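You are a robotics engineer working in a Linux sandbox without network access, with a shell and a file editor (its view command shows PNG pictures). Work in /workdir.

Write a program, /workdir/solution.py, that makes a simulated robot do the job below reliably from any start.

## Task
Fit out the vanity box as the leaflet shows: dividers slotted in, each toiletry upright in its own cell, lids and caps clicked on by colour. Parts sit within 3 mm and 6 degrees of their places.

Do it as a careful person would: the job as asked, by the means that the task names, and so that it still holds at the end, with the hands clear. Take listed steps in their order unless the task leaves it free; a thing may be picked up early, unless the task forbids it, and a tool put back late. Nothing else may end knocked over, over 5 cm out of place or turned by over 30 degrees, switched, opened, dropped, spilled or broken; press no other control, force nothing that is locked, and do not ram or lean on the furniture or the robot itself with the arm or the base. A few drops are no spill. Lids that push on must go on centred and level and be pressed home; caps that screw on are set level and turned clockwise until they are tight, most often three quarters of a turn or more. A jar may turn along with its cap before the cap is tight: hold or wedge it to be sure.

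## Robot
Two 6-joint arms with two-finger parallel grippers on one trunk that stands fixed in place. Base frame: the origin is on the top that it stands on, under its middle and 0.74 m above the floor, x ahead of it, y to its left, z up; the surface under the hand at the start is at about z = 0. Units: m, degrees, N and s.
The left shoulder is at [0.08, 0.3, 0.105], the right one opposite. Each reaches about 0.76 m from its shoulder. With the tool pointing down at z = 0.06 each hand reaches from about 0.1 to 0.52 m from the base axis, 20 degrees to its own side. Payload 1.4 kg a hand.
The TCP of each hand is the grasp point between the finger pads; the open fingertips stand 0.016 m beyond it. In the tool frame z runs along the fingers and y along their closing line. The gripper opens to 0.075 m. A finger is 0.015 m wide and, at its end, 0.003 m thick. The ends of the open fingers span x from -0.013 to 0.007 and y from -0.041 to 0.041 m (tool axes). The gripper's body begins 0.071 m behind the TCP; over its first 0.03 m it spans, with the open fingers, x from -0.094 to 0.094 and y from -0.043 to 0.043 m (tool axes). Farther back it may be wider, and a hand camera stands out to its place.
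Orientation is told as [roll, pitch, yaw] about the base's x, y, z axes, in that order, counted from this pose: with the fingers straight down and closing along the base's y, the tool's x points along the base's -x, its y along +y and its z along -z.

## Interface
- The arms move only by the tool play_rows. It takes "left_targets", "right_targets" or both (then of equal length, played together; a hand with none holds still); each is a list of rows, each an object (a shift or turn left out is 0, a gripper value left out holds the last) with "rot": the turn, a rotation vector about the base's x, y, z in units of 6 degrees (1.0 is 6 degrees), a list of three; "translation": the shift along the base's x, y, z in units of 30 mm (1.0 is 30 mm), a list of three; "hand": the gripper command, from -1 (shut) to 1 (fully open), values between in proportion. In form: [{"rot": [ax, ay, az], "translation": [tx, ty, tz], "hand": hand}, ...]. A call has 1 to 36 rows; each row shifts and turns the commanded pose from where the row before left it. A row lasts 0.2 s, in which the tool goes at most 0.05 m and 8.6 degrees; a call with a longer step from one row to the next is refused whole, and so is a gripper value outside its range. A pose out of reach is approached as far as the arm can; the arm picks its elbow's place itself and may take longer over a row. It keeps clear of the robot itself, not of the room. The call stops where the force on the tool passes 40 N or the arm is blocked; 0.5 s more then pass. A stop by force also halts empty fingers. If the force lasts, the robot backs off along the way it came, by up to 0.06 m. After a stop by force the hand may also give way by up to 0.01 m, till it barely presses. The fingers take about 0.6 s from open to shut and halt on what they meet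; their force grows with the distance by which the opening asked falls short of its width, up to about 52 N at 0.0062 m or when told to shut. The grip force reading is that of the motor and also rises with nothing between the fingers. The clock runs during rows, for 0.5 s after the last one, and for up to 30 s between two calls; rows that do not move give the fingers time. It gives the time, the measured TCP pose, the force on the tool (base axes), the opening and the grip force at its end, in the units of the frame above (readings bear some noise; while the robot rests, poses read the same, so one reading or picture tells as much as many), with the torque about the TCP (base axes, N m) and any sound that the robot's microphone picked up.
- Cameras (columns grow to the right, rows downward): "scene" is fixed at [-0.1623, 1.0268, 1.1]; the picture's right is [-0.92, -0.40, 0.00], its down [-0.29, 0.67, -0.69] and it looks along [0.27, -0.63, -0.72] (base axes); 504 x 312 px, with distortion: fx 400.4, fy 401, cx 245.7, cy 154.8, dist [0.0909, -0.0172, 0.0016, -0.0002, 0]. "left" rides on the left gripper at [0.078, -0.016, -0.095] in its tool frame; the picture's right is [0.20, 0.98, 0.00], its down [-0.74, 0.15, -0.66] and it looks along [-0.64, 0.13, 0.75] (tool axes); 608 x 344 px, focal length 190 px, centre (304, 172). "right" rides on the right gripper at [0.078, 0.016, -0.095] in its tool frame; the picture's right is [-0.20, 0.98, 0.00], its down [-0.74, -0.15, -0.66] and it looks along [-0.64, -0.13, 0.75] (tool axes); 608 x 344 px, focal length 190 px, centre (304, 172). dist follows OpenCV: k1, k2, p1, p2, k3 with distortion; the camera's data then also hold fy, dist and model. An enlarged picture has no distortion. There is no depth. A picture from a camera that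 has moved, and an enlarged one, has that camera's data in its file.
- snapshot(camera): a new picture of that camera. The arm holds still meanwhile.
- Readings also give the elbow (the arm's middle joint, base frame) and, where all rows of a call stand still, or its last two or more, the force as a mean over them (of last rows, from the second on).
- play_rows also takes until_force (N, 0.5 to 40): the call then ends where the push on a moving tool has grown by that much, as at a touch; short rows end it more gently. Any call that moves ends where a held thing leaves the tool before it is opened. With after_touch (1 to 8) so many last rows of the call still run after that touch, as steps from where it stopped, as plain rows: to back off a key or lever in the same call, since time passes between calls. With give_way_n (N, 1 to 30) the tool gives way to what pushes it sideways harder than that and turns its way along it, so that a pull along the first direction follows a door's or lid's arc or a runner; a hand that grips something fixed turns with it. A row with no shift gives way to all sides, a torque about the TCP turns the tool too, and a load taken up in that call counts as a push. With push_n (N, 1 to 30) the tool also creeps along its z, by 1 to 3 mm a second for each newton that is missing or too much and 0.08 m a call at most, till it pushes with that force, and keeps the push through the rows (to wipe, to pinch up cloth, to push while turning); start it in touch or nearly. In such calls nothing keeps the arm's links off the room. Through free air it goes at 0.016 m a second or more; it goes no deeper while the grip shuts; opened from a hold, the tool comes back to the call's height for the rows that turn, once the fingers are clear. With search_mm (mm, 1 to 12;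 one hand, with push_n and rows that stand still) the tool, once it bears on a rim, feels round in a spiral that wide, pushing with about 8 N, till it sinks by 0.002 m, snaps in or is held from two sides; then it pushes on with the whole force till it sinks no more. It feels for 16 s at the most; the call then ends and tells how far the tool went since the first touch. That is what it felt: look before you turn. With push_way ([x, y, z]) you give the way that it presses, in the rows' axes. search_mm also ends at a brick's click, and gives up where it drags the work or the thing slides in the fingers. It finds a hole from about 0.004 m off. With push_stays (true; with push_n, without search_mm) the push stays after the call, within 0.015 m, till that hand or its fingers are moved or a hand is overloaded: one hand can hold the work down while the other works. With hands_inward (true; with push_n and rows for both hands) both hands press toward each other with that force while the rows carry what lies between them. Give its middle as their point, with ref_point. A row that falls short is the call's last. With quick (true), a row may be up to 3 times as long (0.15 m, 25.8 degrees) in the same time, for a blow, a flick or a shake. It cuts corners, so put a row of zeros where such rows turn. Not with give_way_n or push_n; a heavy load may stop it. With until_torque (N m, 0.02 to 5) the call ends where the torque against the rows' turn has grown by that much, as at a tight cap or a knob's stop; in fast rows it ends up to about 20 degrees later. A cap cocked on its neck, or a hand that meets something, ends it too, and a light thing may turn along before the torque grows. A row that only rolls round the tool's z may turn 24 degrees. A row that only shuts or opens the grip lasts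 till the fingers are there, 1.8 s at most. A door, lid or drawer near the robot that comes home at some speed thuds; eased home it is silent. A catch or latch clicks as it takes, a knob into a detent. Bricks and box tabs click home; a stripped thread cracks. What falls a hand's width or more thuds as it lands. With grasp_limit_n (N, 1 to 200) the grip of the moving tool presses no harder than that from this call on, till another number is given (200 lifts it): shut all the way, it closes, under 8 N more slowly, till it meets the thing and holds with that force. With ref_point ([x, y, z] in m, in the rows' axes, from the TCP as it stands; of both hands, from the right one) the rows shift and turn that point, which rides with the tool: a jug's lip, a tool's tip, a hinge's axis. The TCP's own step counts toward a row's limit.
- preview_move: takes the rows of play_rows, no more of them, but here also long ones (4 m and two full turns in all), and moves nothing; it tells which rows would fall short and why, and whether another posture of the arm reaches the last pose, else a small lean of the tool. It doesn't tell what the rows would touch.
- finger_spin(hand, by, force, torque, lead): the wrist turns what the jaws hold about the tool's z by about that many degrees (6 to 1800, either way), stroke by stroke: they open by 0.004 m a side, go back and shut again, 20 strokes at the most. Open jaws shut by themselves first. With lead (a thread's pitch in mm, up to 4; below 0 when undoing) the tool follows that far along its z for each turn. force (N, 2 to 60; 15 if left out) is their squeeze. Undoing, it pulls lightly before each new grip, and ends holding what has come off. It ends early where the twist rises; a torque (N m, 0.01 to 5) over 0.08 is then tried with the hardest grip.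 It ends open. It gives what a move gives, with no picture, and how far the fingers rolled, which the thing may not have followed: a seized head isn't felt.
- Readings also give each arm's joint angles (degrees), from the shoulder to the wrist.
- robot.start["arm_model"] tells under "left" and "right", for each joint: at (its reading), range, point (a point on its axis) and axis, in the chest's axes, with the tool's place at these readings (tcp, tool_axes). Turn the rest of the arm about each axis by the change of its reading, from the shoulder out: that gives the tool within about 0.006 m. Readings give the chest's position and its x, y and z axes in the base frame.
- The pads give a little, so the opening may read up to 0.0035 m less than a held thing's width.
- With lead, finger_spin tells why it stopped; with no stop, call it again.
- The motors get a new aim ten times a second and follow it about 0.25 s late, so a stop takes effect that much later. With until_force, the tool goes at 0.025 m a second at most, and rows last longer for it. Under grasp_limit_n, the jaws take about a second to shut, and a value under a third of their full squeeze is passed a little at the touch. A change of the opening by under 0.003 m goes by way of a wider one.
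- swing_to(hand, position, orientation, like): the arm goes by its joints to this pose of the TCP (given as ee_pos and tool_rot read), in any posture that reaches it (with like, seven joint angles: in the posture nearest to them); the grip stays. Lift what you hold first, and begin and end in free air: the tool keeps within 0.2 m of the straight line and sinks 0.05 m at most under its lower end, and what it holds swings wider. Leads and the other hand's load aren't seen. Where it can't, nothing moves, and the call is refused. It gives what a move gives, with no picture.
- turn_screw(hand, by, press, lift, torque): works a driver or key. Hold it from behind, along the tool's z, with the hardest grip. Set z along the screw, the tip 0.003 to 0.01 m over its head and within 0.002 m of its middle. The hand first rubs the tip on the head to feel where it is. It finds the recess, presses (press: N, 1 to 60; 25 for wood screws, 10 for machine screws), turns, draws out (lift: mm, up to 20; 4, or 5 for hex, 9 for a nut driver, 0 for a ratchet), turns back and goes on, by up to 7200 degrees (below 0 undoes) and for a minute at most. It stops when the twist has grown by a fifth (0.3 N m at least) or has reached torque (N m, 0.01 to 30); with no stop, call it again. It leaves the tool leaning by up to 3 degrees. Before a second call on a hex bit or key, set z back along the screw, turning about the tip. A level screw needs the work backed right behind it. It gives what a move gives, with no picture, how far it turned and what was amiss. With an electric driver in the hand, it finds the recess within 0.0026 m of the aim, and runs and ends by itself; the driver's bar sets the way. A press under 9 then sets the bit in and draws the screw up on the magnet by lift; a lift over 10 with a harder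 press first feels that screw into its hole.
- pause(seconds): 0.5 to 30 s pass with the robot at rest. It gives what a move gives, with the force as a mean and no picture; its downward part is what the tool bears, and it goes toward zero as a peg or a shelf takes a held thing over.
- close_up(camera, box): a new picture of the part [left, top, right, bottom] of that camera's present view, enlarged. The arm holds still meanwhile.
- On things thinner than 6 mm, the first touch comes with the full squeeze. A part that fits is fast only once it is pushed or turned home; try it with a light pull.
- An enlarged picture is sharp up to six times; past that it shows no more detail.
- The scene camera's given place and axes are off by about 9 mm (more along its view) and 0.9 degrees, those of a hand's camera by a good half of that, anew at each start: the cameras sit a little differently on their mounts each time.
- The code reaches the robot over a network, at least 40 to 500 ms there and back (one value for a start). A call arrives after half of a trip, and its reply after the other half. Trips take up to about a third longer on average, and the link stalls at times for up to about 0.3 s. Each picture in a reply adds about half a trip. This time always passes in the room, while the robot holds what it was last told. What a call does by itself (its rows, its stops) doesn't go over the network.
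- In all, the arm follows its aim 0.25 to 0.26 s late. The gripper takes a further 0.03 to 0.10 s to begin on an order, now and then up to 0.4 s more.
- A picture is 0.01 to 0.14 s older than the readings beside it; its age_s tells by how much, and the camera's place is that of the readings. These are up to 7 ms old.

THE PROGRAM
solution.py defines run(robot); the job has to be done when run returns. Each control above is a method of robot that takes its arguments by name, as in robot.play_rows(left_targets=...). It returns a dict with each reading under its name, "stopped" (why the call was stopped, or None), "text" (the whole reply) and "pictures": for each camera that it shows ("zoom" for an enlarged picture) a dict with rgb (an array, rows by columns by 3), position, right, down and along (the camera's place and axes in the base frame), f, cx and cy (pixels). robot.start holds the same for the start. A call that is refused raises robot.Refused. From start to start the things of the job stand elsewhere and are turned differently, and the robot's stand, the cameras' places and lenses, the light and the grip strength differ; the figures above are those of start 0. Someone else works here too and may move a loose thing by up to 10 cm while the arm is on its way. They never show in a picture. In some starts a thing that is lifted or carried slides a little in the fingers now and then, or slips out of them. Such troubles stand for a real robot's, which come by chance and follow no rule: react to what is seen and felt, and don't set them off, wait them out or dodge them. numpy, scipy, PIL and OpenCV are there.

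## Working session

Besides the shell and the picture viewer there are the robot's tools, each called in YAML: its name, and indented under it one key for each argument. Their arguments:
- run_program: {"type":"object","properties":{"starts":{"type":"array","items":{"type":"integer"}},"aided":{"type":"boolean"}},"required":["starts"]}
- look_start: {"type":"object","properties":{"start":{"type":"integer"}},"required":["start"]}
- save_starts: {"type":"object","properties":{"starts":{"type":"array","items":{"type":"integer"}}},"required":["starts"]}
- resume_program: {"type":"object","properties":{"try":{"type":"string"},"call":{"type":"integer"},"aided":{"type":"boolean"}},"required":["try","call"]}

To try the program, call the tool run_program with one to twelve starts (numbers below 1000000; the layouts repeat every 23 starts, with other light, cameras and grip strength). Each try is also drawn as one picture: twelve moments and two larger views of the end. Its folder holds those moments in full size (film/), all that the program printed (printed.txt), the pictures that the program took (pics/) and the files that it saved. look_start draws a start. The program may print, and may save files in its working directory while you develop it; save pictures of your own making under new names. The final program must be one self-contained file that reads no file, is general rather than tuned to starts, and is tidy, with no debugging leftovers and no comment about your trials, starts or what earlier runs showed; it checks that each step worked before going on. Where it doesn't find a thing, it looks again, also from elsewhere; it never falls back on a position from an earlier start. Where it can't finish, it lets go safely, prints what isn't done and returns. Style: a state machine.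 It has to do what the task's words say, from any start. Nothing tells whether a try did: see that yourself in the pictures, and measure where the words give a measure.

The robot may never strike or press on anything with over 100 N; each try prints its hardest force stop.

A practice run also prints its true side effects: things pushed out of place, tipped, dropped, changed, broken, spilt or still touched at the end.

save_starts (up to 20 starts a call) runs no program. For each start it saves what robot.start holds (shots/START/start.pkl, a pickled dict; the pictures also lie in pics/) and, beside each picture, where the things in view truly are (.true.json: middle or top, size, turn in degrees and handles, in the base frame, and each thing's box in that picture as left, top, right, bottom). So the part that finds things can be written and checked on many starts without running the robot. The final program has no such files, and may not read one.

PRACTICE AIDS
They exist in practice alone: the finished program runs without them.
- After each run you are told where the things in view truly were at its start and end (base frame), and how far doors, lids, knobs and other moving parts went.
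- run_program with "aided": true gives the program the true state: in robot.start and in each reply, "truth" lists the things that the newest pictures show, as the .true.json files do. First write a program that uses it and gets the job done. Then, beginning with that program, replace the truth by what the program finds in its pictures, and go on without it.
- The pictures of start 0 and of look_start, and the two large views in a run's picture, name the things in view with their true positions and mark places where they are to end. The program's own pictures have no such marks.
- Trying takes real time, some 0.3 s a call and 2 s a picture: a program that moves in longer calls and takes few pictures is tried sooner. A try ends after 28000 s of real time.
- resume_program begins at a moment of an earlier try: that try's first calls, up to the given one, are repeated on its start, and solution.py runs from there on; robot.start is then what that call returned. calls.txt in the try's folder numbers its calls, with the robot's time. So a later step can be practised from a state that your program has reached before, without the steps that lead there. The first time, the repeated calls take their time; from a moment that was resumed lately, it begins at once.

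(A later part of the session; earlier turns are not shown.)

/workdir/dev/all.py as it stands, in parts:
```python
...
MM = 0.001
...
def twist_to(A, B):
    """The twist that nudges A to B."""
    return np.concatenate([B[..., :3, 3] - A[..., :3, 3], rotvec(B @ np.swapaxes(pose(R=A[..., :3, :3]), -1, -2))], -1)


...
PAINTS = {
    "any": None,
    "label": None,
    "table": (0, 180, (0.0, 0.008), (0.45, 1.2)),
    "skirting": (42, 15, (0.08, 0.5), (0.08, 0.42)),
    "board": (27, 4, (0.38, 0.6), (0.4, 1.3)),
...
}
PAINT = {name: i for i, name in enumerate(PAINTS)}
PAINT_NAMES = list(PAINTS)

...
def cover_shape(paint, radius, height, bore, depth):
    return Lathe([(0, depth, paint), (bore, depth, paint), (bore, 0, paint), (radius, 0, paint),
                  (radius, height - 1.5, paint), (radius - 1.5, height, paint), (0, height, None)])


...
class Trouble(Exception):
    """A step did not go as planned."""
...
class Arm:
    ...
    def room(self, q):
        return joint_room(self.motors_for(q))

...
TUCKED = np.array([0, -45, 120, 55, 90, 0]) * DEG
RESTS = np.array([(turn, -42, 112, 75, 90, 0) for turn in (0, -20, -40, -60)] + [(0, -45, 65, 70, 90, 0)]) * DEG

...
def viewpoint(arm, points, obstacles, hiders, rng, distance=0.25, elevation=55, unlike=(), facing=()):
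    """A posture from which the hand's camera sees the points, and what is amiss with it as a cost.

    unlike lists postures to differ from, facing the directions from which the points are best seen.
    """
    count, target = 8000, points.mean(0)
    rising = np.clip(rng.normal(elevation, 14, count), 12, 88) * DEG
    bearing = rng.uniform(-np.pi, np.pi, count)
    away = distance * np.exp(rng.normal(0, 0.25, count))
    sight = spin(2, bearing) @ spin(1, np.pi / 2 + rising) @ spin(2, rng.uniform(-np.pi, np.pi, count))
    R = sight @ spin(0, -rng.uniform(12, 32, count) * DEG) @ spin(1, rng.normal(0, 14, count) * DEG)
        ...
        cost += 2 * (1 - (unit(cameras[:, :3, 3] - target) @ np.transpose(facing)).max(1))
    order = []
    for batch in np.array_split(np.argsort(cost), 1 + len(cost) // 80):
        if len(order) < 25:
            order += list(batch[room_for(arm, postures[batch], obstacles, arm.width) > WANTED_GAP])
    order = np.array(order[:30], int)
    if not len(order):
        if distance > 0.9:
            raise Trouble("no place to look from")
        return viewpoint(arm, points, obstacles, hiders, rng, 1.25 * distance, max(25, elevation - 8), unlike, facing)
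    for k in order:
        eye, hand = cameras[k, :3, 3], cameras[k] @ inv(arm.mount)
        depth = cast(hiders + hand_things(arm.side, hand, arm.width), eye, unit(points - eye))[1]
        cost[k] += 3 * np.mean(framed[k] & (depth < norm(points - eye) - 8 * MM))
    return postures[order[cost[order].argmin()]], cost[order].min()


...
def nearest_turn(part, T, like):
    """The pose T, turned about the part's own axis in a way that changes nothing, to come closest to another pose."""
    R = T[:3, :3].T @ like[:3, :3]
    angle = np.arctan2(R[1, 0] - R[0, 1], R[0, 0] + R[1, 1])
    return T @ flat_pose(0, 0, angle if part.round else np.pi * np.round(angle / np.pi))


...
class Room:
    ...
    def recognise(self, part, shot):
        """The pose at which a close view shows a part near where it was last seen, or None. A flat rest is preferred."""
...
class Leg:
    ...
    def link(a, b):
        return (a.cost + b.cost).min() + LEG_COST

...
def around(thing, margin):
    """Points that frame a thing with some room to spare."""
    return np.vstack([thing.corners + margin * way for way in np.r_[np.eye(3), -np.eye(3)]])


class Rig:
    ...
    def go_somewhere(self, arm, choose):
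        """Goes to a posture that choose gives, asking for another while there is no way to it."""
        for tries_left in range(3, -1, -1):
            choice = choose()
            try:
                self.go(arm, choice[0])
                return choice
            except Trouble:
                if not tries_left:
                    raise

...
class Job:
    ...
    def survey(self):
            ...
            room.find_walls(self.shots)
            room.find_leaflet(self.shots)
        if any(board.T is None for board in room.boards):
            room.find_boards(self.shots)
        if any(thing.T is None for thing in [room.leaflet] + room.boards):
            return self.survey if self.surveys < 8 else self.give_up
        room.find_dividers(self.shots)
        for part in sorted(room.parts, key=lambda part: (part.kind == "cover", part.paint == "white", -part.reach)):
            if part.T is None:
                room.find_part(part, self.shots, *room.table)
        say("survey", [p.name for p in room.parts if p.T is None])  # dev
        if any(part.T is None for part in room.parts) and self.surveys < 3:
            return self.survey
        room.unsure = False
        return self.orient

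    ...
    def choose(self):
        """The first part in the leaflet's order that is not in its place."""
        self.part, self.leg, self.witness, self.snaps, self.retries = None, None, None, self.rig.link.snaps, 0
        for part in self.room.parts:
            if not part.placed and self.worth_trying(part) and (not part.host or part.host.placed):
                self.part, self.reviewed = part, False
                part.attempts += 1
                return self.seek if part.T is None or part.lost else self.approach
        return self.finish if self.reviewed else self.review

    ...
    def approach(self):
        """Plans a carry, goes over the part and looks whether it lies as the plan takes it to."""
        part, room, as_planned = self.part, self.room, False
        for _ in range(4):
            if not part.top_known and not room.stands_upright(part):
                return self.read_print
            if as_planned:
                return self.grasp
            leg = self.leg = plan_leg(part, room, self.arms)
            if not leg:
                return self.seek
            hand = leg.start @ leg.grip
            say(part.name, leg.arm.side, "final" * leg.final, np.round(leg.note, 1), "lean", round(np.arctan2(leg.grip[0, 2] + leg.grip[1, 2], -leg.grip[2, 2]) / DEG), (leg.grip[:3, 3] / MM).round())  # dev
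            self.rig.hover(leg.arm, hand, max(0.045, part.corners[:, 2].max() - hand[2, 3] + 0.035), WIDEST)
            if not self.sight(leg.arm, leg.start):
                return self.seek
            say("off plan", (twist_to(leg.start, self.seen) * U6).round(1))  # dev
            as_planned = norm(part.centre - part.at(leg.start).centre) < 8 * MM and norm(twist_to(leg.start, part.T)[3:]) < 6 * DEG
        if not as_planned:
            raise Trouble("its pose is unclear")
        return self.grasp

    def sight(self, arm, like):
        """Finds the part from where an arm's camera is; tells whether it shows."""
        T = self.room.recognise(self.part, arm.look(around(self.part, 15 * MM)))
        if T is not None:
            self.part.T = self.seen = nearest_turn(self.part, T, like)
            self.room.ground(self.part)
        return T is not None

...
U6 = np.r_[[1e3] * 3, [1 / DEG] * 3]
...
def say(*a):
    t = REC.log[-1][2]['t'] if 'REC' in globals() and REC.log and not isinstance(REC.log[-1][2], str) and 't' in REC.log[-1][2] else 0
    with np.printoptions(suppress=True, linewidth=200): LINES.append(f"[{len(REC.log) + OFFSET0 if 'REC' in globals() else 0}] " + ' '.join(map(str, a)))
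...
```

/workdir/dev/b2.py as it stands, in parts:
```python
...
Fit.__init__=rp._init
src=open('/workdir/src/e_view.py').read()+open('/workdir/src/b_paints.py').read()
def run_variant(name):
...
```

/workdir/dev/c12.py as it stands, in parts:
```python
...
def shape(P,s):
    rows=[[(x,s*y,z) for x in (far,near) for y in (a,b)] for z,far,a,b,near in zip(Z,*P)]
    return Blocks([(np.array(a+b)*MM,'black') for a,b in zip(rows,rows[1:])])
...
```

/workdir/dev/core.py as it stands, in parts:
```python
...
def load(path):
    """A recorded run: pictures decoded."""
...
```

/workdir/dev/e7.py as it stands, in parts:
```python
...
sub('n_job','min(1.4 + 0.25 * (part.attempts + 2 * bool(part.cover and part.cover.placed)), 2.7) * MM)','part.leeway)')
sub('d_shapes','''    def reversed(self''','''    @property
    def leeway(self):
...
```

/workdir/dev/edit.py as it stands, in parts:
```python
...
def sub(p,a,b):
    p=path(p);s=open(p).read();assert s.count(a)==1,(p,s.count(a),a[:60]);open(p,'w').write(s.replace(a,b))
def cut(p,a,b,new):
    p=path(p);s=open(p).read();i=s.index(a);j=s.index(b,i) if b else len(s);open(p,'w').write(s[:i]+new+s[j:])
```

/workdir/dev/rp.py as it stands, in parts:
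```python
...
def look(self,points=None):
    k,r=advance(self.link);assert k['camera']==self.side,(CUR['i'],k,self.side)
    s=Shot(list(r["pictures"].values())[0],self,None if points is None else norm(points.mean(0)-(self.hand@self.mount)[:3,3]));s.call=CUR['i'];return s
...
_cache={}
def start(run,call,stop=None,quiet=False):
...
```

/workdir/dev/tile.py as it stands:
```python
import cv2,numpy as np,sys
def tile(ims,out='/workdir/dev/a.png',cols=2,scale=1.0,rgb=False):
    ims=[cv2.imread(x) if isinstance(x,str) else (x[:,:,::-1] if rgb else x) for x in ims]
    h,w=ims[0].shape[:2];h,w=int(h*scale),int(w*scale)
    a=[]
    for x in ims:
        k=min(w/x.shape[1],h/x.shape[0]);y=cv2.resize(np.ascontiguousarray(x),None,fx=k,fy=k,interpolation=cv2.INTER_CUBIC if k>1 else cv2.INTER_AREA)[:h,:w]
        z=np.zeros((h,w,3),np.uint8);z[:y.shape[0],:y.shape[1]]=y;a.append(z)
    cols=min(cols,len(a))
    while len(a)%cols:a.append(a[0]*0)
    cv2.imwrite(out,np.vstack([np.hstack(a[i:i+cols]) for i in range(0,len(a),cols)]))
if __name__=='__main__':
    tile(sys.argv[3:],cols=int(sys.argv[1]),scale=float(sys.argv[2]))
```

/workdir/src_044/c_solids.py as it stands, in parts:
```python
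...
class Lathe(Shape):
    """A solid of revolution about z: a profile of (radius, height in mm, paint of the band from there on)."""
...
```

```bash
cd /workdir/dev; cat ../src/f_kinematics.py; sed -n 60,200p ../src/g_arm.py
```

```text
# ---------------------------------------------------------------- the arms' kinematics (radians)

UPPER_ARM, FOREARM, ELBOW_KINK, WRIST_LINK = 0.264, 0.2522, 13.76 * DEG, 0.074
TCP_FROM_WRIST = np.array([0.044, 0.0, 0.1653])
JOINT_LOW = np.array([-148, -88, 2, -88, 2, -118]) * DEG
JOINT_HIGH = np.array([173, 118, 175, 88, 178, 118]) * DEG
DOWN = np.diag([-1.0, 1.0, -1.0])


def shoulder_axis(side):
    return np.array([0.06, 0.3 * SIDES[side], 0.105])


def chain(side, q):
    """For joint angles (..., 6): a point on each joint's axis, the axes, and the tool's pose."""
    s, q = SIDES[side], np.asarray(q, float)
    base = spin(2, -s * q[..., 0])
    upper, fore = base @ spin(1, q[..., 1]), base @ spin(1, q[..., 1] + q[..., 2] - ELBOW_KINK)
    link = base @ spin(1, q[..., 1:4].sum(-1))
    R = link @ spin(0, -s * (q[..., 4] - np.pi / 2)) @ spin(2, -s * q[..., 5])
    root = shoulder_axis(side) + 0 * base[..., 0]
    shoulder = root + 0.02 * base[..., 0]
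    elbow = shoulder + UPPER_ARM * upper[..., 2]
    knuckle = elbow + FOREARM * fore[..., 2]
    wrist = knuckle + WRIST_LINK * link[..., 2]
    T = pose(wrist + R @ TCP_FROM_WRIST, R)
    axes = [-s * base[..., 2], base[..., 1], base[..., 1], base[..., 1], -s * link[..., 0], -s * R[..., 2]]
    return np.stack([root, shoulder, elbow, knuckle, wrist, wrist], -2), np.stack(axes, -2), T


def forward(side, q):
    return chain(side, q)[2]


def inverse(side, T):
    """Joint angles for tool poses (..., 4, 4); NaN where the arm is too short."""
    s, R = SIDES[side], T[..., :3, :3]
    wrist = T[..., :3, 3] - R @ TCP_FROM_WRIST - shoulder_axis(side)
    bearing = np.arctan2(wrist[..., 1], wrist[..., 0])
    local = spin(2, -bearing) @ R
    pitch = np.arctan2(local[..., 0, 2], local[..., 2, 2]) % (2 * np.pi)
    roll = -np.arcsin(np.clip(local[..., 1, 2], -1, 1))
    rest = spin(0, -roll) @ spin(1, -pitch) @ local
    u = np.hypot(wrist[..., 0], wrist[..., 1]) - 0.02 - WRIST_LINK * np.sin(pitch)
    v = wrist[..., 2] - WRIST_LINK * np.cos(pitch)
    cos = (u * u + v * v - UPPER_ARM ** 2 - FOREARM ** 2) / (2 * UPPER_ARM * FOREARM)
    bend = np.arccos(np.where(np.abs(cos) <= 1, cos, np.nan))
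    lift = np.arctan2(u, v) - np.arctan2(FOREARM * np.sin(bend), UPPER_ARM + FOREARM * np.cos(bend))
    return np.stack([-s * bearing, lift, bend + ELBOW_KINK, pitch - lift - bend - ELBOW_KINK,
                     np.pi / 2 - s * roll, -s * np.arctan2(rest[..., 1, 0], rest[..., 0, 0])], -1)


def joint_room(q):
    """How far the joints are from their ends, the elbow from straight and the wrist from the first axis.

    It is an angle, below zero where there is no such posture.
    """
    bend = q[..., 2] - ELBOW_KINK
    out = UPPER_ARM * np.sin(q[..., 1]) + FOREARM * np.sin(q[..., 1] + bend) + WRIST_LINK * np.sin(q[..., 1:4].sum(-1))
    ends = np.minimum(q - JOINT_LOW, JOINT_HIGH - q).min(-1)
    return np.nan_to_num(np.min([ends, bend - 20 * DEG, (out - 0.03) / 0.25], 0), nan=-1.0)


def jacobian(side, q):
    """The tool's twist for a turn of each joint."""
    points, axes, T = chain(side, q)
    return np.c_[np.cross(axes, T[:3, 3] - points), axes].T


def weight_torques(side, q):
    """Roughly what the arm's own weight asks of each joint, in N m."""
    points, axes, T = chain(side, q)
    masses = [(1, 1.5, (points[..., 1, :] + points[..., 2, :]) / 2), (2, 1.0, (points[..., 2, :] + points[..., 3, :]) / 2),
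              (3, 0.8, points[..., 4, :]), (5, 0.75, T[..., :3, 3] + T[..., :3, :3] @ [-0.04, 0, -0.09])]
    torque = np.zeros(np.shape(q))
    for last, mass, at in masses:
        lever = np.cross(at[..., None, :] - points, -9.81 * mass * EZ)
        torque[..., :last + 1] += np.sum(lever * axes, -1)[..., :last + 1]
    return torque


LINK_RADII = np.array([42] + [36] * 5 + [42, 36] + [30] * 4 + [38, 36, 34, 34]) * MM
LINK_MARGINS = np.array([1] * 7 + [2.2] * 9)  # the robot keeps the other arm farthest from the forearm and the wrist


def link_balls(side, q):
    """Centres (..., 16, 3) of balls of LINK_RADII that cover the arm from the shoulder to the wrist."""
    points, axes, _ = chain(side, q)
    shoulder, elbow, knuckle, wrist = (points[..., k, :] for k in (1, 2, 3, 4))
    bend = elbow + 0.06 * unit(np.cross(knuckle - elbow, axes[..., 2, :]))
    outward = SIDES[side] * axes[..., 4, :]
    balls = [shoulder + (elbow - shoulder) * k / 6 for k in range(7)] + [bend + (knuckle - bend) * k / 5 for k in range(6)]
    return np.stack(balls + [wrist, wrist + 0.04 * outward, wrist + 0.07 * outward], -2)
def rows_for(poses):
    return [{"translation": (step[:3] / 0.03).tolist(), "rot": (step[3:] / (6 * DEG)).tolist()}
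            for step in twist_to(poses[:-1], poses[1:])]


def camera_pose(picture):
    axes = np.array([picture["right"], picture["down"], picture["along"]]).T
    return pose(picture["position"], Rotation.from_matrix(axes).as_matrix())


# How far a joint trails its aim: unloaded, and for each N m that it bears.
FRICTION = np.array([0.24, 0.22, 0.19, 0.52, 0.42, 0.36]) * DEG
LOAD_FRICTION = np.array([0, 0.07, 0.07, 0.07, 0.3, 0]) * DEG
PRESLIDE = 0.1 * DEG
STIFFNESS = np.array([80, 80, 80, 10, 10, 10])  # N m for each radian that a joint is held off its aim
LEVEL = np.array([1, 1, 0.4])  # in placing things, height matters less than the rest
SUBSETS = np.array(list(itertools.product((0.0, 1.0), repeat=6)))

# What calibration finds for an arm: the joints' offsets, their give per N m, and the twists of its foot and camera.
OFFSET, GIVE, FOOT, MOUNT = (slice(k, k + 6) for k in range(0, 24, 6))
USUAL_ERRORS = np.r_[np.zeros(6), np.array([0, 0.05, 0.2, 0.3, 1, 0]) * DEG, np.zeros(12)]
ERROR_SPREAD = np.r_[[2.5 * DEG] * 6, np.array([0.01, 0.06, 0.12, 0.3, 0.7, 0.01]) * DEG,
                     [6 * MM] * 3, 0.8 * DEG, 0.8 * DEG, 0.01 * DEG, [5 * MM] * 3, [0.5 * DEG] * 3]


class Arm:
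    """One arm. Postures are true joint angles; the motors' readings differ from them by the calibrated errors."""

    def __init__(self, link, side):
        self.link, self.side = link, side
        picture = link.reading["pictures"][side]
        self.given_mount = inv(link.measured(side)) @ camera_pose(picture)
        self.focal, self.centre = picture["f"], np.array([picture["cx"], picture["cy"]]) - 0.5
        self.size = np.array(picture["rgb"].shape[1::-1])
        self.errors, self.white = USUAL_ERRORS.copy(), np.full(3, 140.0)
        self.held, self.hold, self.drift, self.astray = None, None, np.zeros(6), False

    # -- where it is

    def slack(self, motors, errors):
        return errors[OFFSET] + errors[GIVE] * weight_torques(self.side, motors)

    def foot(self, errors):
        stand = pose(shoulder_axis(self.side))
        return nudged(stand, errors[FOOT]) @ inv(stand)

    def camera_for(self, motors, errors):
        hand = self.foot(errors) @ forward(self.side, motors + self.slack(motors, errors))
        return hand @ nudged(self.given_mount, errors[MOUNT])

    @property
    def base(self):
        return self.foot(self.errors)

    @property
    def mount(self):
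        return nudged(self.given_mount, self.errors[MOUNT])

    @property
    def motors(self):
        return inverse(self.side, self.link.measured(self.side))

    @property
    def posture(self):
        return self.posture_at(self.motors)

    @property
    def hand(self):
        return self.hand_at(self.posture)

    @property
    def width(self):
        return self.link.reading[self.side + "_width"]

    def posture_at(self, motors):
        return motors + self.slack(motors, self.errors)

    def hand_at(self, q):
        return self.base @ forward(self.side, q)

    def posture_for(self, T):
        return inverse(self.side, inv(self.base) @ T)

    def motors_for(self, q):
        return q - self.slack(q - self.slack(q, self.errors), self.errors)

    def room(self, q):
        return joint_room(self.motors_for(q))

    def way_up(self, hand):
        """The way up from a pose of the hand: plumb with a load, else within the plane of the fingers."""
        return EZ if self.held else way_out(hand)

    def limbs(self, q, margin=0.0):
        return Thing("arm", Balls(apply(self.base, link_balls(self.side, q)), LINK_RADII + margin * LINK_MARGINS), np.eye(4))

    def body(self, q, width, margin=0.0):
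        """The arm as an obstacle."""
        centres, radii = hand_balls(self.side, round(width / MM))
        hand = Thing("hand", Balls(centres[radii > 0], radii[radii > 0] + margin), self.hand_at(q))
        return [self.limbs(q, margin), hand] + hand_things(self.side, hand.T, width)[:2]

    # -- moving

    def send(self, aims, opening=None, **options):
        """Plays the joints' aims, one a row; longer moves are first put to the robot, which may find them out of bounds."""
        poses = [nudged(T, -self.drift) for T in forward(self.side, np.clip(aims, JOINT_LOW, JOINT_HIGH))]
        poses = in_steps([self.link.aims[self.side]] + poses)
        if len(poses) > 5:
            keys = np.unique(np.linspace(0, len(poses) - 1, 37).round().astype(int))
            verdict = self.link.robot.preview_move(**{self.side + "_targets": rows_for(poses[keys])})["text"]
            if "fall short" in verdict:
                say("preview", self.side, verdict[verdict.find("(row"):][:90], len(keys))  # dev
                raise OutOfBounds("the robot would not get there")
        for first in range(0, len(poses) - 1, 36):
            batch = poses[first:first + 37]
            self.play(rows_for(batch), batch[-1], opening, **options)
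            if norm(twist_to(self.link.aims[self.side], batch[-1])[:3]) > 0.03:
                raise Trouble("the robot did not get there")

    def play(self, rows, aim, opening=None, **options):
        if opening is not None:
            rows[0]["hand"] = float(np.clip(2 * opening / WIDEST - 1, -1, 1))
        stopped = self.link.play(self, rows, aim, **options)
        if self.held:
            self.held.T = self.hand @ self.hold
        if stopped:
            raise Trouble(stopped)

    def friction(self, motors):
        return FRICTION + LOAD_FRICTION * np.abs(weight_torques(self.side, motors))

    def give(self, motors, point, force):
        """How far the joints' aims must lie beyond them for a point in the tool's frame to bear down with so many N."""
        points, axes, T = chain(self.side, motors)
        return np.sum(np.cross(apply(T, point)[..., None, :] - points, -force * EZ) * axes, -1) / STIFFNESS

    def bearing(self, motors):
        """The aims at which the joints, without friction, would stay as they are under the load in the hand."""
        return motors + (self.give(motors, apply(self.hold, self.held.middle), -self.held.weight) if self.held else 0)
```

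```bash
cd /workdir/dev; cat > e1.py <<'EOF'
from edit import *
sub('b_paints','''}
PAINT = {''','''}
# The flat top of a cap or lid may mirror the light, and then looks paler and brighter.
PAINTS.update({"glossy " + name: (*PAINTS[name][:2], (0.3 * PAINTS[name][2][0], PAINTS[name][2][1]), (PAINTS[name][3][0], 1.6))
               for name in ("black", "pink", "green", "blue", "red")})
PAINT = {''')
sub('d_shapes','''    return Lathe([(0, depth, paint), (bore, depth, paint), (bore, 0, paint), (radius, 0, paint),
                  (radius, height - 1.5, paint), (radius - 1.5, height, paint), (0, height, None)])''',
'''    top = "glossy " + paint
    return Lathe([(0, depth, paint), (bore, depth, paint), (bore, 0, paint), (radius, 0, paint),
                  (radius, height - 1.5, top), (radius - 1.5, height, top), (0, height, None)])''')
sub('i_paths','[(0, -45, 65, 70, 90, 0)]','[(0, -25, 70, 60, 90, 0)]')
sub('i_paths','''            raise Trouble("no place to look from")
''','''            return None, np.inf
''')
sub('i_paths','''    """A posture from which the hand's camera sees the points, and what is amiss with it as a cost.
''','''    """A posture from which the hand's camera sees the points, or None, and what is amiss with it as a cost.
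''')
sub('m_rig','''            choice = choose()
            try:''','''            choice = choose()
            if choice[0] is None:
                raise Trouble("no place to look from")
            try:''')
sub('n_job','''            if not self.sight(leg.arm, leg.start):
                return self.seek
''','''            if not self.sight(leg.arm, leg.start):
                part.shunned.append((leg.arm, hand))
                return self.seek
''')
EOF
cat edit.py; python3 e1.py; grep -n "unsure" ../src/*.py; sed -n 95,196p ../src/c_solids.py
```

```text
def path(p): return '/workdir/src/'+p+('' if p.endswith('.py') else '.py')
def sub(p,a,b):
    p=path(p);s=open(p).read();assert s.count(a)==1,(p,s.count(a),a[:60]);open(p,'w').write(s.replace(a,b))
def cut(p,a,b,new):
    p=path(p);s=open(p).read();i=s.index(a);j=s.index(b,i) if b else len(s);open(p,'w').write(s[:i]+new+s[j:])
../src/k_room.py:33:        self.any_part, self.unsure = slab("part", (-100, 800), (-900, 900), (-900, 120)), True
../src/k_room.py:45:        unknown = [self.any_leaflet] * (self.leaflet.T is None) + [self.any_part] * self.unsure
../src/n_job.py:96:        room.unsure = False
../src/n_job.py:393:        part.T, part.lost, room.unsure, shots, been = None, False, True, [], []
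../src/n_job.py:411:        room.unsure = False
        dz = np.where(np.abs(rays[:, 2:]) < 1e-9, 1e-9, rays[:, 2:])
        a = (rays[:, :2] ** 2).sum(1, keepdims=True) - (k * dz) ** 2
        a = np.where(np.abs(a) < 1e-12, 1e-12, a)
        b = rays[:, :2] @ eye[:2, None] - radius * k * dz
        root = b * b - a * (eye[:2] @ eye[:2] - radius ** 2)
        wide = np.sqrt(np.maximum(root, 0))
        t = np.where(flat, (self.z0 - eye[2]) / dz, (-b - np.sign(self.dz) * wide) / a)
        x, y = eye[0] + t * rays[:, :1], eye[1] + t * rays[:, 1:2]
        along = np.where(flat, (np.hypot(x, y) - self.r0) / np.where(flat, self.dr, 1),
                         (eye[2] + t * dz - self.z0) / np.where(flat, 1, self.dz))
        t = np.where((flat | (root > 0)) & (along >= 0) & (along <= 1) & (t > 0), t, np.inf)
        each, first = np.arange(len(rays)), t.argmin(1)
        out = unit(np.c_[x[each, first], y[each, first]])
        return t[each, first], unit(np.c_[out * self.dz[first, None], -self.dr[first]]), self.paints[first]

    def lines(self, eye):
        """The rings, and the lines along which the sight from the eye grazes the bands."""
        band = self.dz > 0.4 * MM
        r0, z0, dr, dz = self.r0[band], self.z0[band], self.dr[band], self.dz[band]
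        cos = (r0 + dr / dz * (eye[2] - z0)) / max(np.hypot(*eye[:2]), 1e-9)
        lines = [self.rings]
        for sign in (-1, 1):
            a = heading(eye) + sign * np.arccos(np.clip(cos, -1, 1))
            ends = [np.c_[r * np.cos(a), r * np.sin(a), z] for r, z in ((r0, z0), (r0 + dr, z0 + dz))]
            lines.append(np.stack(ends, 1)[np.abs(cos) < 1])
        return np.vstack(lines)

    def distance(self, points):
        flat = np.c_[np.hypot(points[:, 0], points[:, 1]), points[:, 2]]
        return (flat @ self.outline[:, :2].T + self.outline[:, 2]).max(1)


class Balls(Shape):
    """A chain of balls, for the links of an arm."""

    def __init__(self, centres, radii):
        self.centres, self.radii = centres, radii
        self.corners = np.vstack([centres - radii[:, None], centres + radii[:, None]])

    def cast(self, eye, rays):
        to = self.centres - eye
        along = rays @ to.T
        inside = self.radii ** 2 - (to * to).sum(1) + along ** 2
        depth = np.where((inside > 0) & (along > 0), along - np.sqrt(np.abs(inside)), np.inf).min(1)
        return depth, -rays, np.full(len(rays), PAINT["any"])

    def distance(self, points):
        return (cdist(points, self.centres) - self.radii).min(1)


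def cuboid(x, y, z, paint):
    """A solid for Blocks from its ranges in mm."""
    return np.array(list(itertools.product(x, y, z)), float) * MM, paint


UPRIGHT = (0, 0, 0)


class Thing:
    """A shape at a pose T, which is None while the thing is not found.

    cues are the paints that it is sought by. Each of its rests is a tilt, the play of that tilt and
    a roll about its own axis, in degrees.
    """

    def __init__(self, name, shape, T=None, paint=None):
        self.name, self.shape, self.T, self.paint = name, shape, T, paint
        self.middle, self.reach = np.mean(shape.bounds, 0), shape.reach
        self.cues, self.rests = [paint], [UPRIGHT]

    def at(self, T):
        return Thing(self.name, self.shape, T, self.paint)

    @property
    def centre(self):
        return apply(self.T, self.middle)

    @property
    def corners(self):
        return apply(self.T, self.shape.corners)

    def distance(self, points):
        local = (points - self.T[:3, 3]) @ self.T[:3, :3]
        return np.concatenate([self.shape.distance(local[k:k + 2000]) for k in range(0, len(local), 2000)])


def cast(things, eye, rays):
    """For unit rays: the index of the thing first met (-1 for none), the depth, the normal and the paint."""
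    which, depth = np.full(len(rays), -1), np.full(len(rays), np.inf)
    normal, paint = np.zeros((len(rays), 3)), np.full(len(rays), PAINT["any"])
    for i, thing in enumerate(things):
        to = thing.centre - eye
        near = np.flatnonzero(to @ to - np.maximum(rays @ to, 0) ** 2 < thing.reach ** 2)
        if len(near):
            R = thing.T[:3, :3]
            t, n, p = thing.shape.cast((eye - thing.T[:3, 3]) @ R, rays[near] @ R)
            won = t < depth[near]
            near = near[won]
            which[near], depth[near], normal[near], paint[near] = i, t[won], n[won] @ R.T, p[won]
    return which, depth, normal, paint
```

```bash
cd /workdir/dev; cat > e2.py <<'EOF'
from edit import *
sub('n_job','''                break
        room.unsure = False
        if part.T is None:''','''                break
        if part.T is None:''')
sub('n_job','''self.rig.link.snaps, 0
        for part in self.room.parts:''','''self.rig.link.snaps, 0
        self.room.unsure = False
        for part in self.room.parts:''')
EOF
python3 e2.py
cat > z4.py <<'EOF'
"""Replays one recognition: RUN@CALL (the call count printed on the recognise line)."""
from rp import *
import rp,core
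for spec in sys.argv[1:]:
    run,call=spec.split('@');call=int(call)
    if run not in rp._cache: rp._cache.clear();rp._cache[run]=load(run)
    D=rp._cache[run];c=max(k for k in D['states'] if k<call)
    job,state=start(run,c,stop=call+1,quiet=True)
    part=job.part
    if state.__name__!='approach': print(spec,'state',state.__name__)
    for e in D['log'][c-D.get('offset',0):call-1-D.get('offset',0)]:
        if not isinstance(e[2],str) and e[0]!='preview_move': job.rig.link.reading.update(e[2])
    CUR['i']=call-1;side=D['log'][call-1-D.get('offset',0)][1]['camera'];arm=next(a for a in job.arms if a.side==side)
    shot=arm.look(around(part,15*MM))
    out=[];core.say=lambda *a:out.append(a)
    T=job.room.recognise(part,shot)
    tr=[tuple(map(float,x.replace('t','').split('/'))) for x in out[0][1]];L=max(t[1] for t in tr)+1
    b=max(tr,key=lambda e:(e[0]-.3)*e[1]/L+.5*e[2])
    print(spec,part.name,b,None if T is None else (twist_to(nearest_turn(part,part.T,T),T)*U6).round(1))
EOF
python3 z4.py 044_start92@978 044_start92@1017 044_start92@1034 044_start92@1038 044_start92@1054 044_start92@1057 044_start92@510 037_start76@1018 037_start76@435 037_start76@552 037_start75@479 037_start77@443 037_start77@891 038_start81@451 044_start93@890 038_start82@428 044_start93@414 031_start63@933 044_start86@986 031_start66@878 037_start73@797
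```

```text
044_start92@978 face clay lid (0.82, 990.0, 0.99, 0.0) [-0.2  0.1  2.8 -0.7  1.9 -0. ]
044_start92@1017 face clay lid (0.7, 882.0, 0.53, 0.0) [ 1.7  0.6  1.  -1.5 -0.1  0. ]
044_start92@1034 face clay lid (0.59, 892.0, 0.86, 0.0) [ -1.4  -0.2  -6.  -10.8  15.8  -0. ]
044_start92@1038 face clay lid (0.7, 908.0, 0.58, 0.0) [ -0.8  -1.   -6.1 -10.7  15.9   0. ]
044_start92@1054 face clay lid (0.65, 815.0, 0.86, 0.0) [ -0.2   0.   -5.8   2.4 -18.7   0. ]
044_start92@1057 face clay lid (0.7, 912.0, 0.52, 0.0) [  1.   -1.   -5.8   2.5 -18.5  -0. ]
044_start92@510 rose water cap (0.91, 560.0, 0.04, 90.0) [ 1.3 -0.8  1.5  3.2 -0.   0.3]
037_start76@1018 face clay lid (0.95, 892.0, 0.66, 12.0) [-4.   4.4  5.8 -1.9  1.7 -0.5]
037_start76@435 hair oil cap (0.78, 592.0, -0.2, 0.0) [-3.3  2.3  1.4  3.5  1.2 -0. ]
037_start76@552 state read_print
037_start76@552 cotton bud tub (0.67, 1195.0, 0.58, 91.0) [ -79.1   -8.4   -5.1   15.3 -177.    12.5]
037_start75@479 rose water cap (0.84, 522.0, -0.53, 0.0) None
037_start77@443 hair oil cap (0.83, 592.0, 0.69, 0.0) [-0.   1.7  0.9  1.9 -0.9  0. ]
037_start77@891 balm lid (0.98, 912.0, 1.01, 0.0) [ 2.5 -2.1  0.1  3.8 -4.5  0. ]
038_start81@451 hair oil cap (0.69, 880.0, -0.24, 90.0) [ -15.2    3.8   -4.6 -117.7 -110.3   15.9]
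044_start93@890 balm lid (1.0, 845.0, 1.17, 1.0) [-0.7  0.4  2.3  1.2 -2.8  0.1]
038_start82@428 hair oil cap (1.01, 542.0, 0.09, 0.0) [  0.8  -0.7 -19.5 176.8  29.2   0. ]
044_start93@414 hair oil cap (0.86, 522.0, -0.38, 1.0) [  -1.1   -1.1  -17.3 -168.4   60.4    2.5]
031_start63@933 face clay lid (0.8, 930.0, 0.97, 0.0) [-1.2 -1.3  2.1 -0.5 -1.3 -0. ]
044_start86@986 face clay lid (0.92, 890.0, 1.05, 4.0) [ 0.9 -1.7 -1.5  4.8 -5.7 -0.1]
031_start66@878 balm lid (0.24, 148.0, -0.04, 52.0) None
037_start73@797 cold cream lid (0.01, 498.0, -0.26, 79.0) None
```

```bash
cd /workdir/dev; cat v2.py; cat > v3.py <<'EOF'
from core import *
ims=[]
for spec in sys.argv[1:]:
    run,call=spec.split('@');D=load(run);p=list(D['log'][int(call)-1-D.get('offset',0)][2]['pictures'].values())[0]
    i=p['rgb'];s=min(400/i.shape[1],230/i.shape[0]);i=cv2.resize(i,None,fx=s,fy=s,interpolation=cv2.INTER_AREA);c=np.zeros((230,400,3),np.uint8);c[:i.shape[0],:i.shape[1]]=i[:230,:400];ims.append(c)
tile(ims,cols=3,rgb=True)
EOF
python3 v3.py 037_start75@479 037_start76@435 044_start93@414 038_start82@428 038_start81@451 044_start92@510; for x in 044_start93:414 038_start82:428 037_start75:479; do grep -A6 "^\[${x#*:}\] recognise" ../runs/${x%:*}/say.txt | cut -c1-300; done
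```

```text
from rp import *
D=load(sys.argv[1]);off=D.get('offset',0)
sheet([np.uint8(255*(list(D['log'][int(c)-1-off][2]['pictures'].values())[0]['rgb']/255)**.75) for c in sys.argv[2:]],540,306,2)
[414] recognise ['0.47/565/-0.74/t172', '0.00/130/-0.14/t1', '0.00/102/-0.07/t164', '0.50/538/-0.73/t180', '0.05/40/-0.03/t0', '0.05/0/-0.01/t180']
[414] == seek t=648
      drift r [ 0.4  1.5 -0.4  0.   0.4 -0.1]  z1.0 q3 112
      drift l [-0.6  1.4 -2.5 -0.1 -0.1 -0.1]  z-1.0 q3 61
      drift l [ 0.3  2.3 -3.5  0.4  0.3  0.2]  z-1.0 q3 111
      drift r [ 0.2  1.1 -0.6 -0.1  0.2  0.1]  z-1.0 q3 109
      drift r [ 1.3  0.7 -0.2  0.  -0.1 -0.3]  z-1.0 q3 113
[428] recognise ['0.49/570/-0.73/t178', '0.00/25/-0.02/t180', '0.53/585/-0.73/t180', '0.05/42/-0.04/t180']
[428] == seek t=640
      drift r [-2.2 -0.7  1.2  0.4  0.3  0.4]  z1.0 q3 102
      drift r [-3.8 -0.4  0.7 -0.3 -0.2  0.2]  z-1.0 q3 123
      drift r [-3.6 -0.6  0.9 -0.1  0.6  0.4]  z-1.0 q3 108
[438] found hair oil cap [1.16 1.1  1.09 0.6 ]
[438] == choose t=662
[479] recognise ['0.40/540/-0.72/t169', '0.01/75/-0.16/t90', '0.78/532/-0.52/t0', '0.47/512/-0.68/t180', '0.60/525/-0.68/t180', '0.06/68/-0.11/t90', '0.82/538/-0.51/t0', '0.60/528/-0.67/t180']
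[479] == seek t=702
      drift r [ 0.5 -0.1  0.4 -0.2 -0.1 -0. ]  z1.0 q3 118
      drift r [ 1.5 -1.1 -0.6 -0.2  0.   0.2]  z1.0 q3 91
      drift r [ 0.3 -0.4 -0.2 -0.1  0.3  0.2]  z1.0 q3 114
[488] found rose water cap [1.39 1.29 1.15 0.6 ]
[488] == choose t=717
```

View /workdir/dev/a.png

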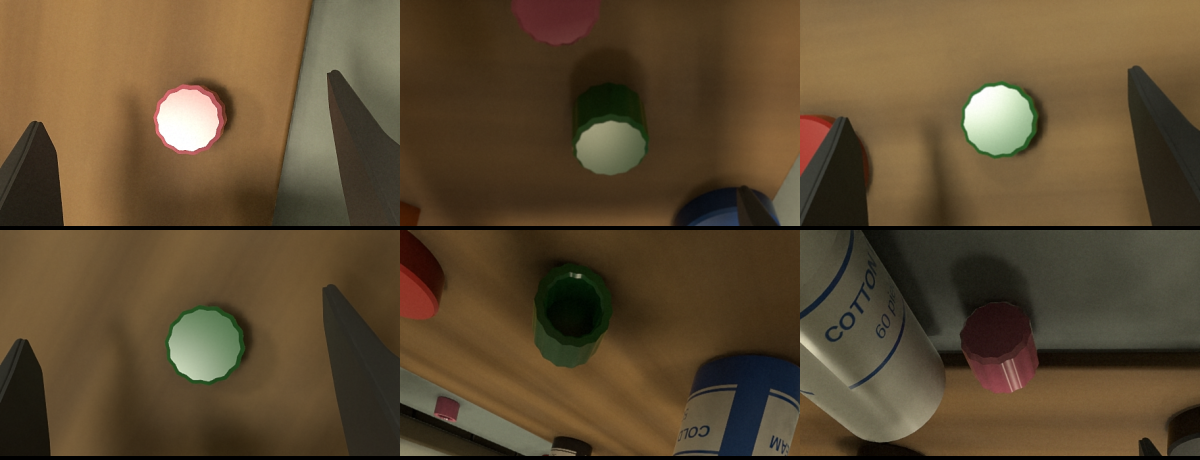

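```bash
cd /workdir/dev; cat > e3.py <<'EOF'
from edit import *
cut('b_paints','# The flat top of a cap','PAINT = {','''# The flat top of a cap or lid may mirror the light, and then looks anything up to white.
PAINTS.update({"glossy " + name: (*PAINTS[name][:2], (0.0, PAINTS[name][2][1]), (PAINTS[name][3][0], 2.2))
               for name in ("black", "pink", "green", "blue", "red")})
''')
EOF
python3 e3.py; python3 z4.py 044_start92@978 044_start92@1017 044_start92@1034 044_start92@1057 044_start92@510 037_start76@1018 037_start76@435  037_start75@479 037_start77@443 037_start77@891 038_start81@451 044_start93@890 038_start82@428 044_start93@414 031_start63@933 044_start86@986 031_start66@878 037_start73@797; ls; cat z1.py | head -30
```

```text
044_start92@978 face clay lid (0.82, 990.0, 0.99, 0.0) [-0.2  0.1  2.8 -0.7  1.9 -0. ]
044_start92@1017 face clay lid (0.7, 882.0, 0.53, 0.0) [ 1.7  0.6  1.  -1.5 -0.1  0. ]
044_start92@1034 face clay lid (0.59, 892.0, 0.86, 0.0) [ -1.4  -0.2  -6.  -10.8  15.8  -0. ]
044_start92@1057 face clay lid (0.7, 912.0, 0.52, 0.0) [  1.   -1.   -5.8   2.5 -18.5  -0. ]
044_start92@510 rose water cap (0.72, 645.0, 0.25, 90.0) [   1.5  -17.5    1.2 -173.2   -0.1  -35.3]
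037_start76@1018 face clay lid (0.95, 892.0, 0.66, 12.0) [-4.   4.4  5.8 -1.9  1.7 -0.5]
037_start76@435 hair oil cap (0.81, 595.0, 0.53, 0.0) [-3.3  2.3  1.5  3.5  1.3 -0. ]
037_start75@479 rose water cap (0.86, 520.0, -0.5, 0.0) None
037_start77@443 hair oil cap (0.83, 595.0, 0.71, 0.0) [-0.   1.7  0.9  1.9 -0.9  0. ]
037_start77@891 balm lid (0.96, 912.0, 1.04, 0.0) [ 2.5 -2.1  0.1  3.8 -4.5  0. ]
038_start81@451 hair oil cap (0.54, 758.0, -0.19, 90.0) None
044_start93@890 balm lid (0.98, 848.0, 1.17, 1.0) [-0.7  0.4  2.3  1.  -2.7  0.1]
038_start82@428 hair oil cap (1.04, 540.0, 0.56, 0.0) [  0.8  -0.7 -19.5 176.2  32.5   0.1]
044_start93@414 hair oil cap (0.93, 472.0, 0.36, 0.0) [  -0.8   -1.1  -17.5 -125.1  126.9   -0.1]
031_start63@933 face clay lid (0.8, 930.0, 0.97, 0.0) [-1.2 -1.3  2.1 -0.5 -1.3 -0. ]
044_start86@986 face clay lid (0.92, 890.0, 1.05, 4.0) [ 0.9 -1.7 -1.5  4.8 -5.7 -0.1]
031_start66@878 balm lid (0.04, 145.0, -0.17, 76.0) None
037_start73@797 cold cream lid (0.3, 318.0, 0.39, 90.0) None
a.png
all.py
armarm.pkl
b.png
b1.py
b2.py
b2.sh
b2_0.pkl
b2_1.pkl
bb.sh
boxfits.pkl
c1.py
c10.py
c11.py
c12.py
c13.py
c14.py
c15.py
c16.py
c17.py
c18.py
c19.py
c2.py
c20.py
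c21.py
c22.py
c23.py
c24.py
c25.py
c26.py
c27.py
c28.py
c29.py
c3.py
c30.py
c31.py
c4.py
c5.py
c6.py
c7.py
c8.py
c9.py
core.py
data.py
e1.py
e2.py
e3.py
e4.py
e5.py
e6.py
e7.py
e8.py
e9.py
edit.py
g1.py
hooks.py
itemfits.pkl
j1.py
j2.py
j3.py
j4.py
j5.py
j6.py
j7.py
j8.py
kin.py
log.pkl
mock.py
mos0.png
mos1.png
mos10.png
mos11.png
mos12.png
mos13.png
mos14.png
mos15.png
mos16.png
mos17.png
mos18.png
mos19.png
mos2.png
mos20.png
mos21.png
mos22.png
mos3.png
mos4.png
mos5.png
mos6.png
mos7.png
mos8.png
mos9.png
mv.py
o1.txt
o2.txt
p1.py
p2.py
p3.py
p4.py
p5.py
plot.py
q1.py
q2.py
q3.py
r1.py
r2.py
recorder.py
room0.pkl
room1.pkl
room10.pkl
room11.pkl
room12.pkl
room13.pkl
room14.pkl
room15.pkl
room16.pkl
room17.pkl
room18.pkl
room19.pkl
room2.pkl
room20.pkl
room21.pkl
room22.pkl
room3.pkl
room4.pkl
room5.pkl
room6.pkl
room7.pkl
room8.pkl
room9.pkl
rp.py
sc0.png
sc1.png
sc2.png
sc3.png
sc4.png
score.py
t1.py
t2.py
t3.py
t4.py
tab.py
tile.py
v1.py
v2.py
v3.py
variants.py
x1.py
x2.py
x3.py
x4.py
x5.py
x6.py
x7.py
x8.py
x9.py
xa.py
xb.py
xc.py
xr.py
y1.py
y10.py
y2.py
y3.py
y4.py
y5.py
y6.py
y7.py
y8.py
y9.py
z1.py
z10.py
z11.py
z2.py
z3.py
z4.py
z5.py
z6.py
z7.py
z8.py
z9.py
z9a.txt
z9b.txt
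from core import *
import re,collections
res=collections.defaultdict(list);homes={p.name:p.home for p in leaflet_parts()}
for path in sorted(glob.glob('/workdir/runs/038_start*')):
    D=pickle.load(open(path+'/log.pkl','rb'));yaw=None
    for n,k,r,_ in D['log']:
        if isinstance(r,str) or not r.get('truth'): continue
        tr=r['truth'];tr=tr['things'] if isinstance(tr,dict) else tr
        for t in tr:
            if t['name']=='vanity box': yaw=t['yaw'];b=t
    last={}
    for l in open(path+'/say.txt'):
        m=re.match(r'\[\d+\] review (.*) (True|False) \[(.*?)\] TRUE \[(.*?)\]',l)
        if m: last[m[1]]=np.array(m[3].split(),float)[:2],(rot(yaw*DEG*EZ)@np.array(m[4].split(),float))[:2],(rot(yaw*DEG*EZ)@homes[m[1]][:3,3])[:2]/MM
    A=np.vstack([[[1,0,-p[1]*DEG],[0,1,p[0]*DEG]] for e,t,p in last.values()]);d=np.concatenate([t-e for e,t,p in last.values()])
    x=np.clip(np.linalg.lstsq(A,d,rcond=None)[0],-.5,.5);c=(A@x).reshape(-1,2)
    print(path[-7:],x.round(2))
    for (k,(e,t,p)),cc in zip(last.items(),c): res[k].append(np.r_[e,t-cc])
np.set_printoptions(suppress=True,precision=1,linewidth=200)
for k,v in res.items():
    v=np.array(v);d=v[:,2:]-v[:,:2]
    print(k.ljust(20),'true',v[:,2:].mean(0),v[:,2:].std(0),'max',norm(v[:,2:]).max().round(1),'true-seen',d.mean(0),d.std(0))
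print(np.array(res['henna carton']))
```

```bash
cd /workdir/dev; sed -i 's/^    print(spec,part.name,b,/    if os.environ.get("V"): print(out[0][1]); print("white",shot.white, "centre tone", tones(sample(shot.soft,shot.project(apply(part.T,part.size[2]*EZ))[None,None])[0],shot.white))\n&/' z4.py; V=1 python3 z4.py 044_start92@510 037_start75@479 037_start73@797 038_start81@451; grep -A3 "^\[510\] recognise" ../runs/044_start92/say.txt | cut -c1-300;  python3 v3.py 037_start73@797 044_start92@510 038_start81@451
```

```text
['0.83/558/0.02/t90', '0.39/380/0.40/t5', '0.41/378/0.44/t2', '0.31/570/0.13/t157', '0.31/485/0.14/t178', '0.67/645/0.28/t90', '0.89/562/0.02/t90', '0.20/462/0.07/t0', '0.20/468/0.02/t0', '0.35/540/0.03/t180', '0.34/542/-0.01/t180', '0.72/645/0.25/t90']
white [119. 119.  99.] centre tone [[ 0.469 -0.025 -1.42 ]]
044_start92@510 rose water cap (0.72, 645.0, 0.25, 90.0) [   1.5  -17.5    1.2 -173.2   -0.1  -35.3]
['0.40/540/-0.72/t169', '0.80/520/-0.53/t0', '0.55/528/-0.67/t180', '0.80/518/-0.52/t0', '0.55/532/-0.72/t180', '0.24/415/-0.65/t78', '0.60/525/-0.68/t180', '0.85/520/-0.53/t0', '0.60/525/-0.67/t180', '0.86/520/-0.50/t0', '0.60/528/-0.61/t180', '0.20/342/-0.66/t90']
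white [160. 157. 131.] centre tone [[ 0.006 -0.068  0.472]]
037_start75@479 rose water cap (0.86, 520.0, -0.5, 0.0) None
['0.02/732/-0.47/t6', '0.05/420/0.18/t84', '0.03/640/-0.20/t59', '0.07/728/-0.44/t0', '0.30/318/0.39/t90', '0.07/580/-0.31/t90']
white [112. 110.  88.] centre tone [[-0.003  0.     0.018]]
037_start73@797 cold cream lid (0.3, 318.0, 0.39, 90.0) None
['0.49/755/-0.15/t90', '0.29/688/0.03/t21', '0.23/612/-0.26/t6', '0.00/0/0.00/t172', '0.01/128/-0.06/t178', '0.25/482/-0.10/t73', '0.54/758/-0.19/t90', '0.28/568/-0.22/t0', '0.25/518/-0.38/t0', '0.05/0/0.00/t180', '0.06/280/-0.17/t180', '0.54/758/-0.36/t90']
white [120. 121. 101.] centre tone [[-0.259  0.532 -1.771]]
038_start81@451 hair oil cap (0.54, 758.0, -0.19, 90.0) None
[510] recognise ['0.86/570/-0.05/t90', '0.41/558/0.10/t153', '0.48/512/0.21/t27', '0.67/642/0.26/t90', '0.26/475/0.18/t177', '0.48/502/0.09/t16', '0.91/568/-0.05/t90', '0.40/572/0.02/t180', '0.38/495/0.16/t0', '0.73/648/0.25/t90', '0.19/550/0.13/t180', '0.39/502/0.06/t0']
[510] off plan [   1.5  -17.5    1.1 -172.3   -0.3  -39.4]
[510] rose water cap left final [17.3  5.9  1.3] lean -45 [ 8.  0. 24.]
[510] TROUBLE no clear way
```

View /workdir/dev/a.png

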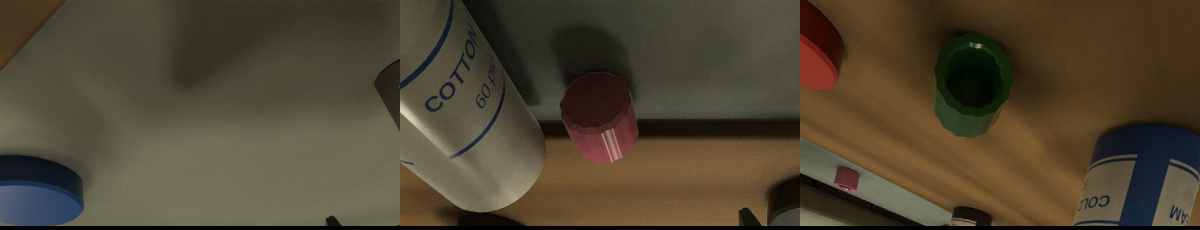

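```bash
cd /workdir; cat > dev/z5.py <<'EOF'
import re,glob,sys,collections,ast
n=0
for f in sorted(glob.glob('/workdir/runs/0[234]*_start*/say.txt')):
    name=None;prev=None
    for l in open(f):
        m=re.match(r'\[(\d+)\] ([a-z ]+?) (left|right) (final)? ?\[',l)
        if m: name=m[2]
        m=re.match(r'\[\d+\] == (\w+)',l)
        if m: prev=m[1]
        m=re.match(r'\[(\d+)\] recognise (\[.*\])',l)
        if m and prev=='approach' and name and name[-3:] in('cap','lid'):
            try: tr=[tuple(map(float,x.replace('t','').split('/'))) for x in ast.literal_eval(m[2])]
            except Exception: continue
            if len(tr[0])!=4: continue
            L=max(t[1] for t in tr)+1;n+=1
            a,b=(max(tr,key=lambda e:(e[0]-.3)*e[1]/L+w*e[2]) for w in(.5,.2))
            if abs(a[3]-b[3])>15 or abs(a[1]-b[1])>40: print(f.split('/')[-2]+'@'+m[1],name,a,b)
print(n)
EOF
python3 dev/z5.py
```

```text
024_start53@439 hair oil cap (0.45, 695.0, -0.09, 180.0) (0.62, 600.0, -0.4, 0.0)
026_start56@997 face clay lid (0.85, 960.0, 0.73, 0.0) (0.91, 888.0, 0.7, 0.0)
031_start63@933 face clay lid (0.0, 0.0, 0.0, 90.0) (0.71, 872.0, -0.86, 4.0)
037_start72@835 face clay lid (0.16, 748.0, 0.41, 78.0) (0.62, 992.0, -0.57, 0.0)
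037_start76@435 hair oil cap (0.45, 682.0, -0.14, 180.0) (0.63, 602.0, -0.43, 0.0)
038_start81@423 hair oil cap (0.63, 680.0, 0.12, 180.0) (0.86, 582.0, -0.3, 0.0)
038_start82@428 hair oil cap (0.0, 25.0, -0.02, 180.0) (0.53, 585.0, -0.73, 180.0)
044_start86@986 face clay lid (0.0, 0.0, 0.0, 90.0) (0.71, 868.0, -1.04, 0.0)
044_start92@420 hair oil cap (0.63, 600.0, 0.59, 178.0) (0.9, 528.0, 0.21, 0.0)
044_start92@510 rose water cap (0.73, 648.0, 0.25, 90.0) (0.91, 568.0, -0.05, 90.0)
044_start92@978 face clay lid (0.68, 1018.0, -0.43, 0.0) (0.74, 898.0, -0.46, 4.0)
044_start92@1017 face clay lid (0.01, 135.0, -0.14, 88.0) (0.54, 895.0, -0.74, 0.0)
044_start92@1038 face clay lid (0.15, 580.0, 0.05, 54.0) (0.55, 915.0, -0.49, 0.0)
044_start92@1057 face clay lid (0.08, 448.0, -0.36, 96.0) (0.5, 920.0, -0.85, 0.0)
044_start93@414 hair oil cap (0.05, 0.0, -0.01, 180.0) (0.5, 538.0, -0.73, 180.0)
363
```

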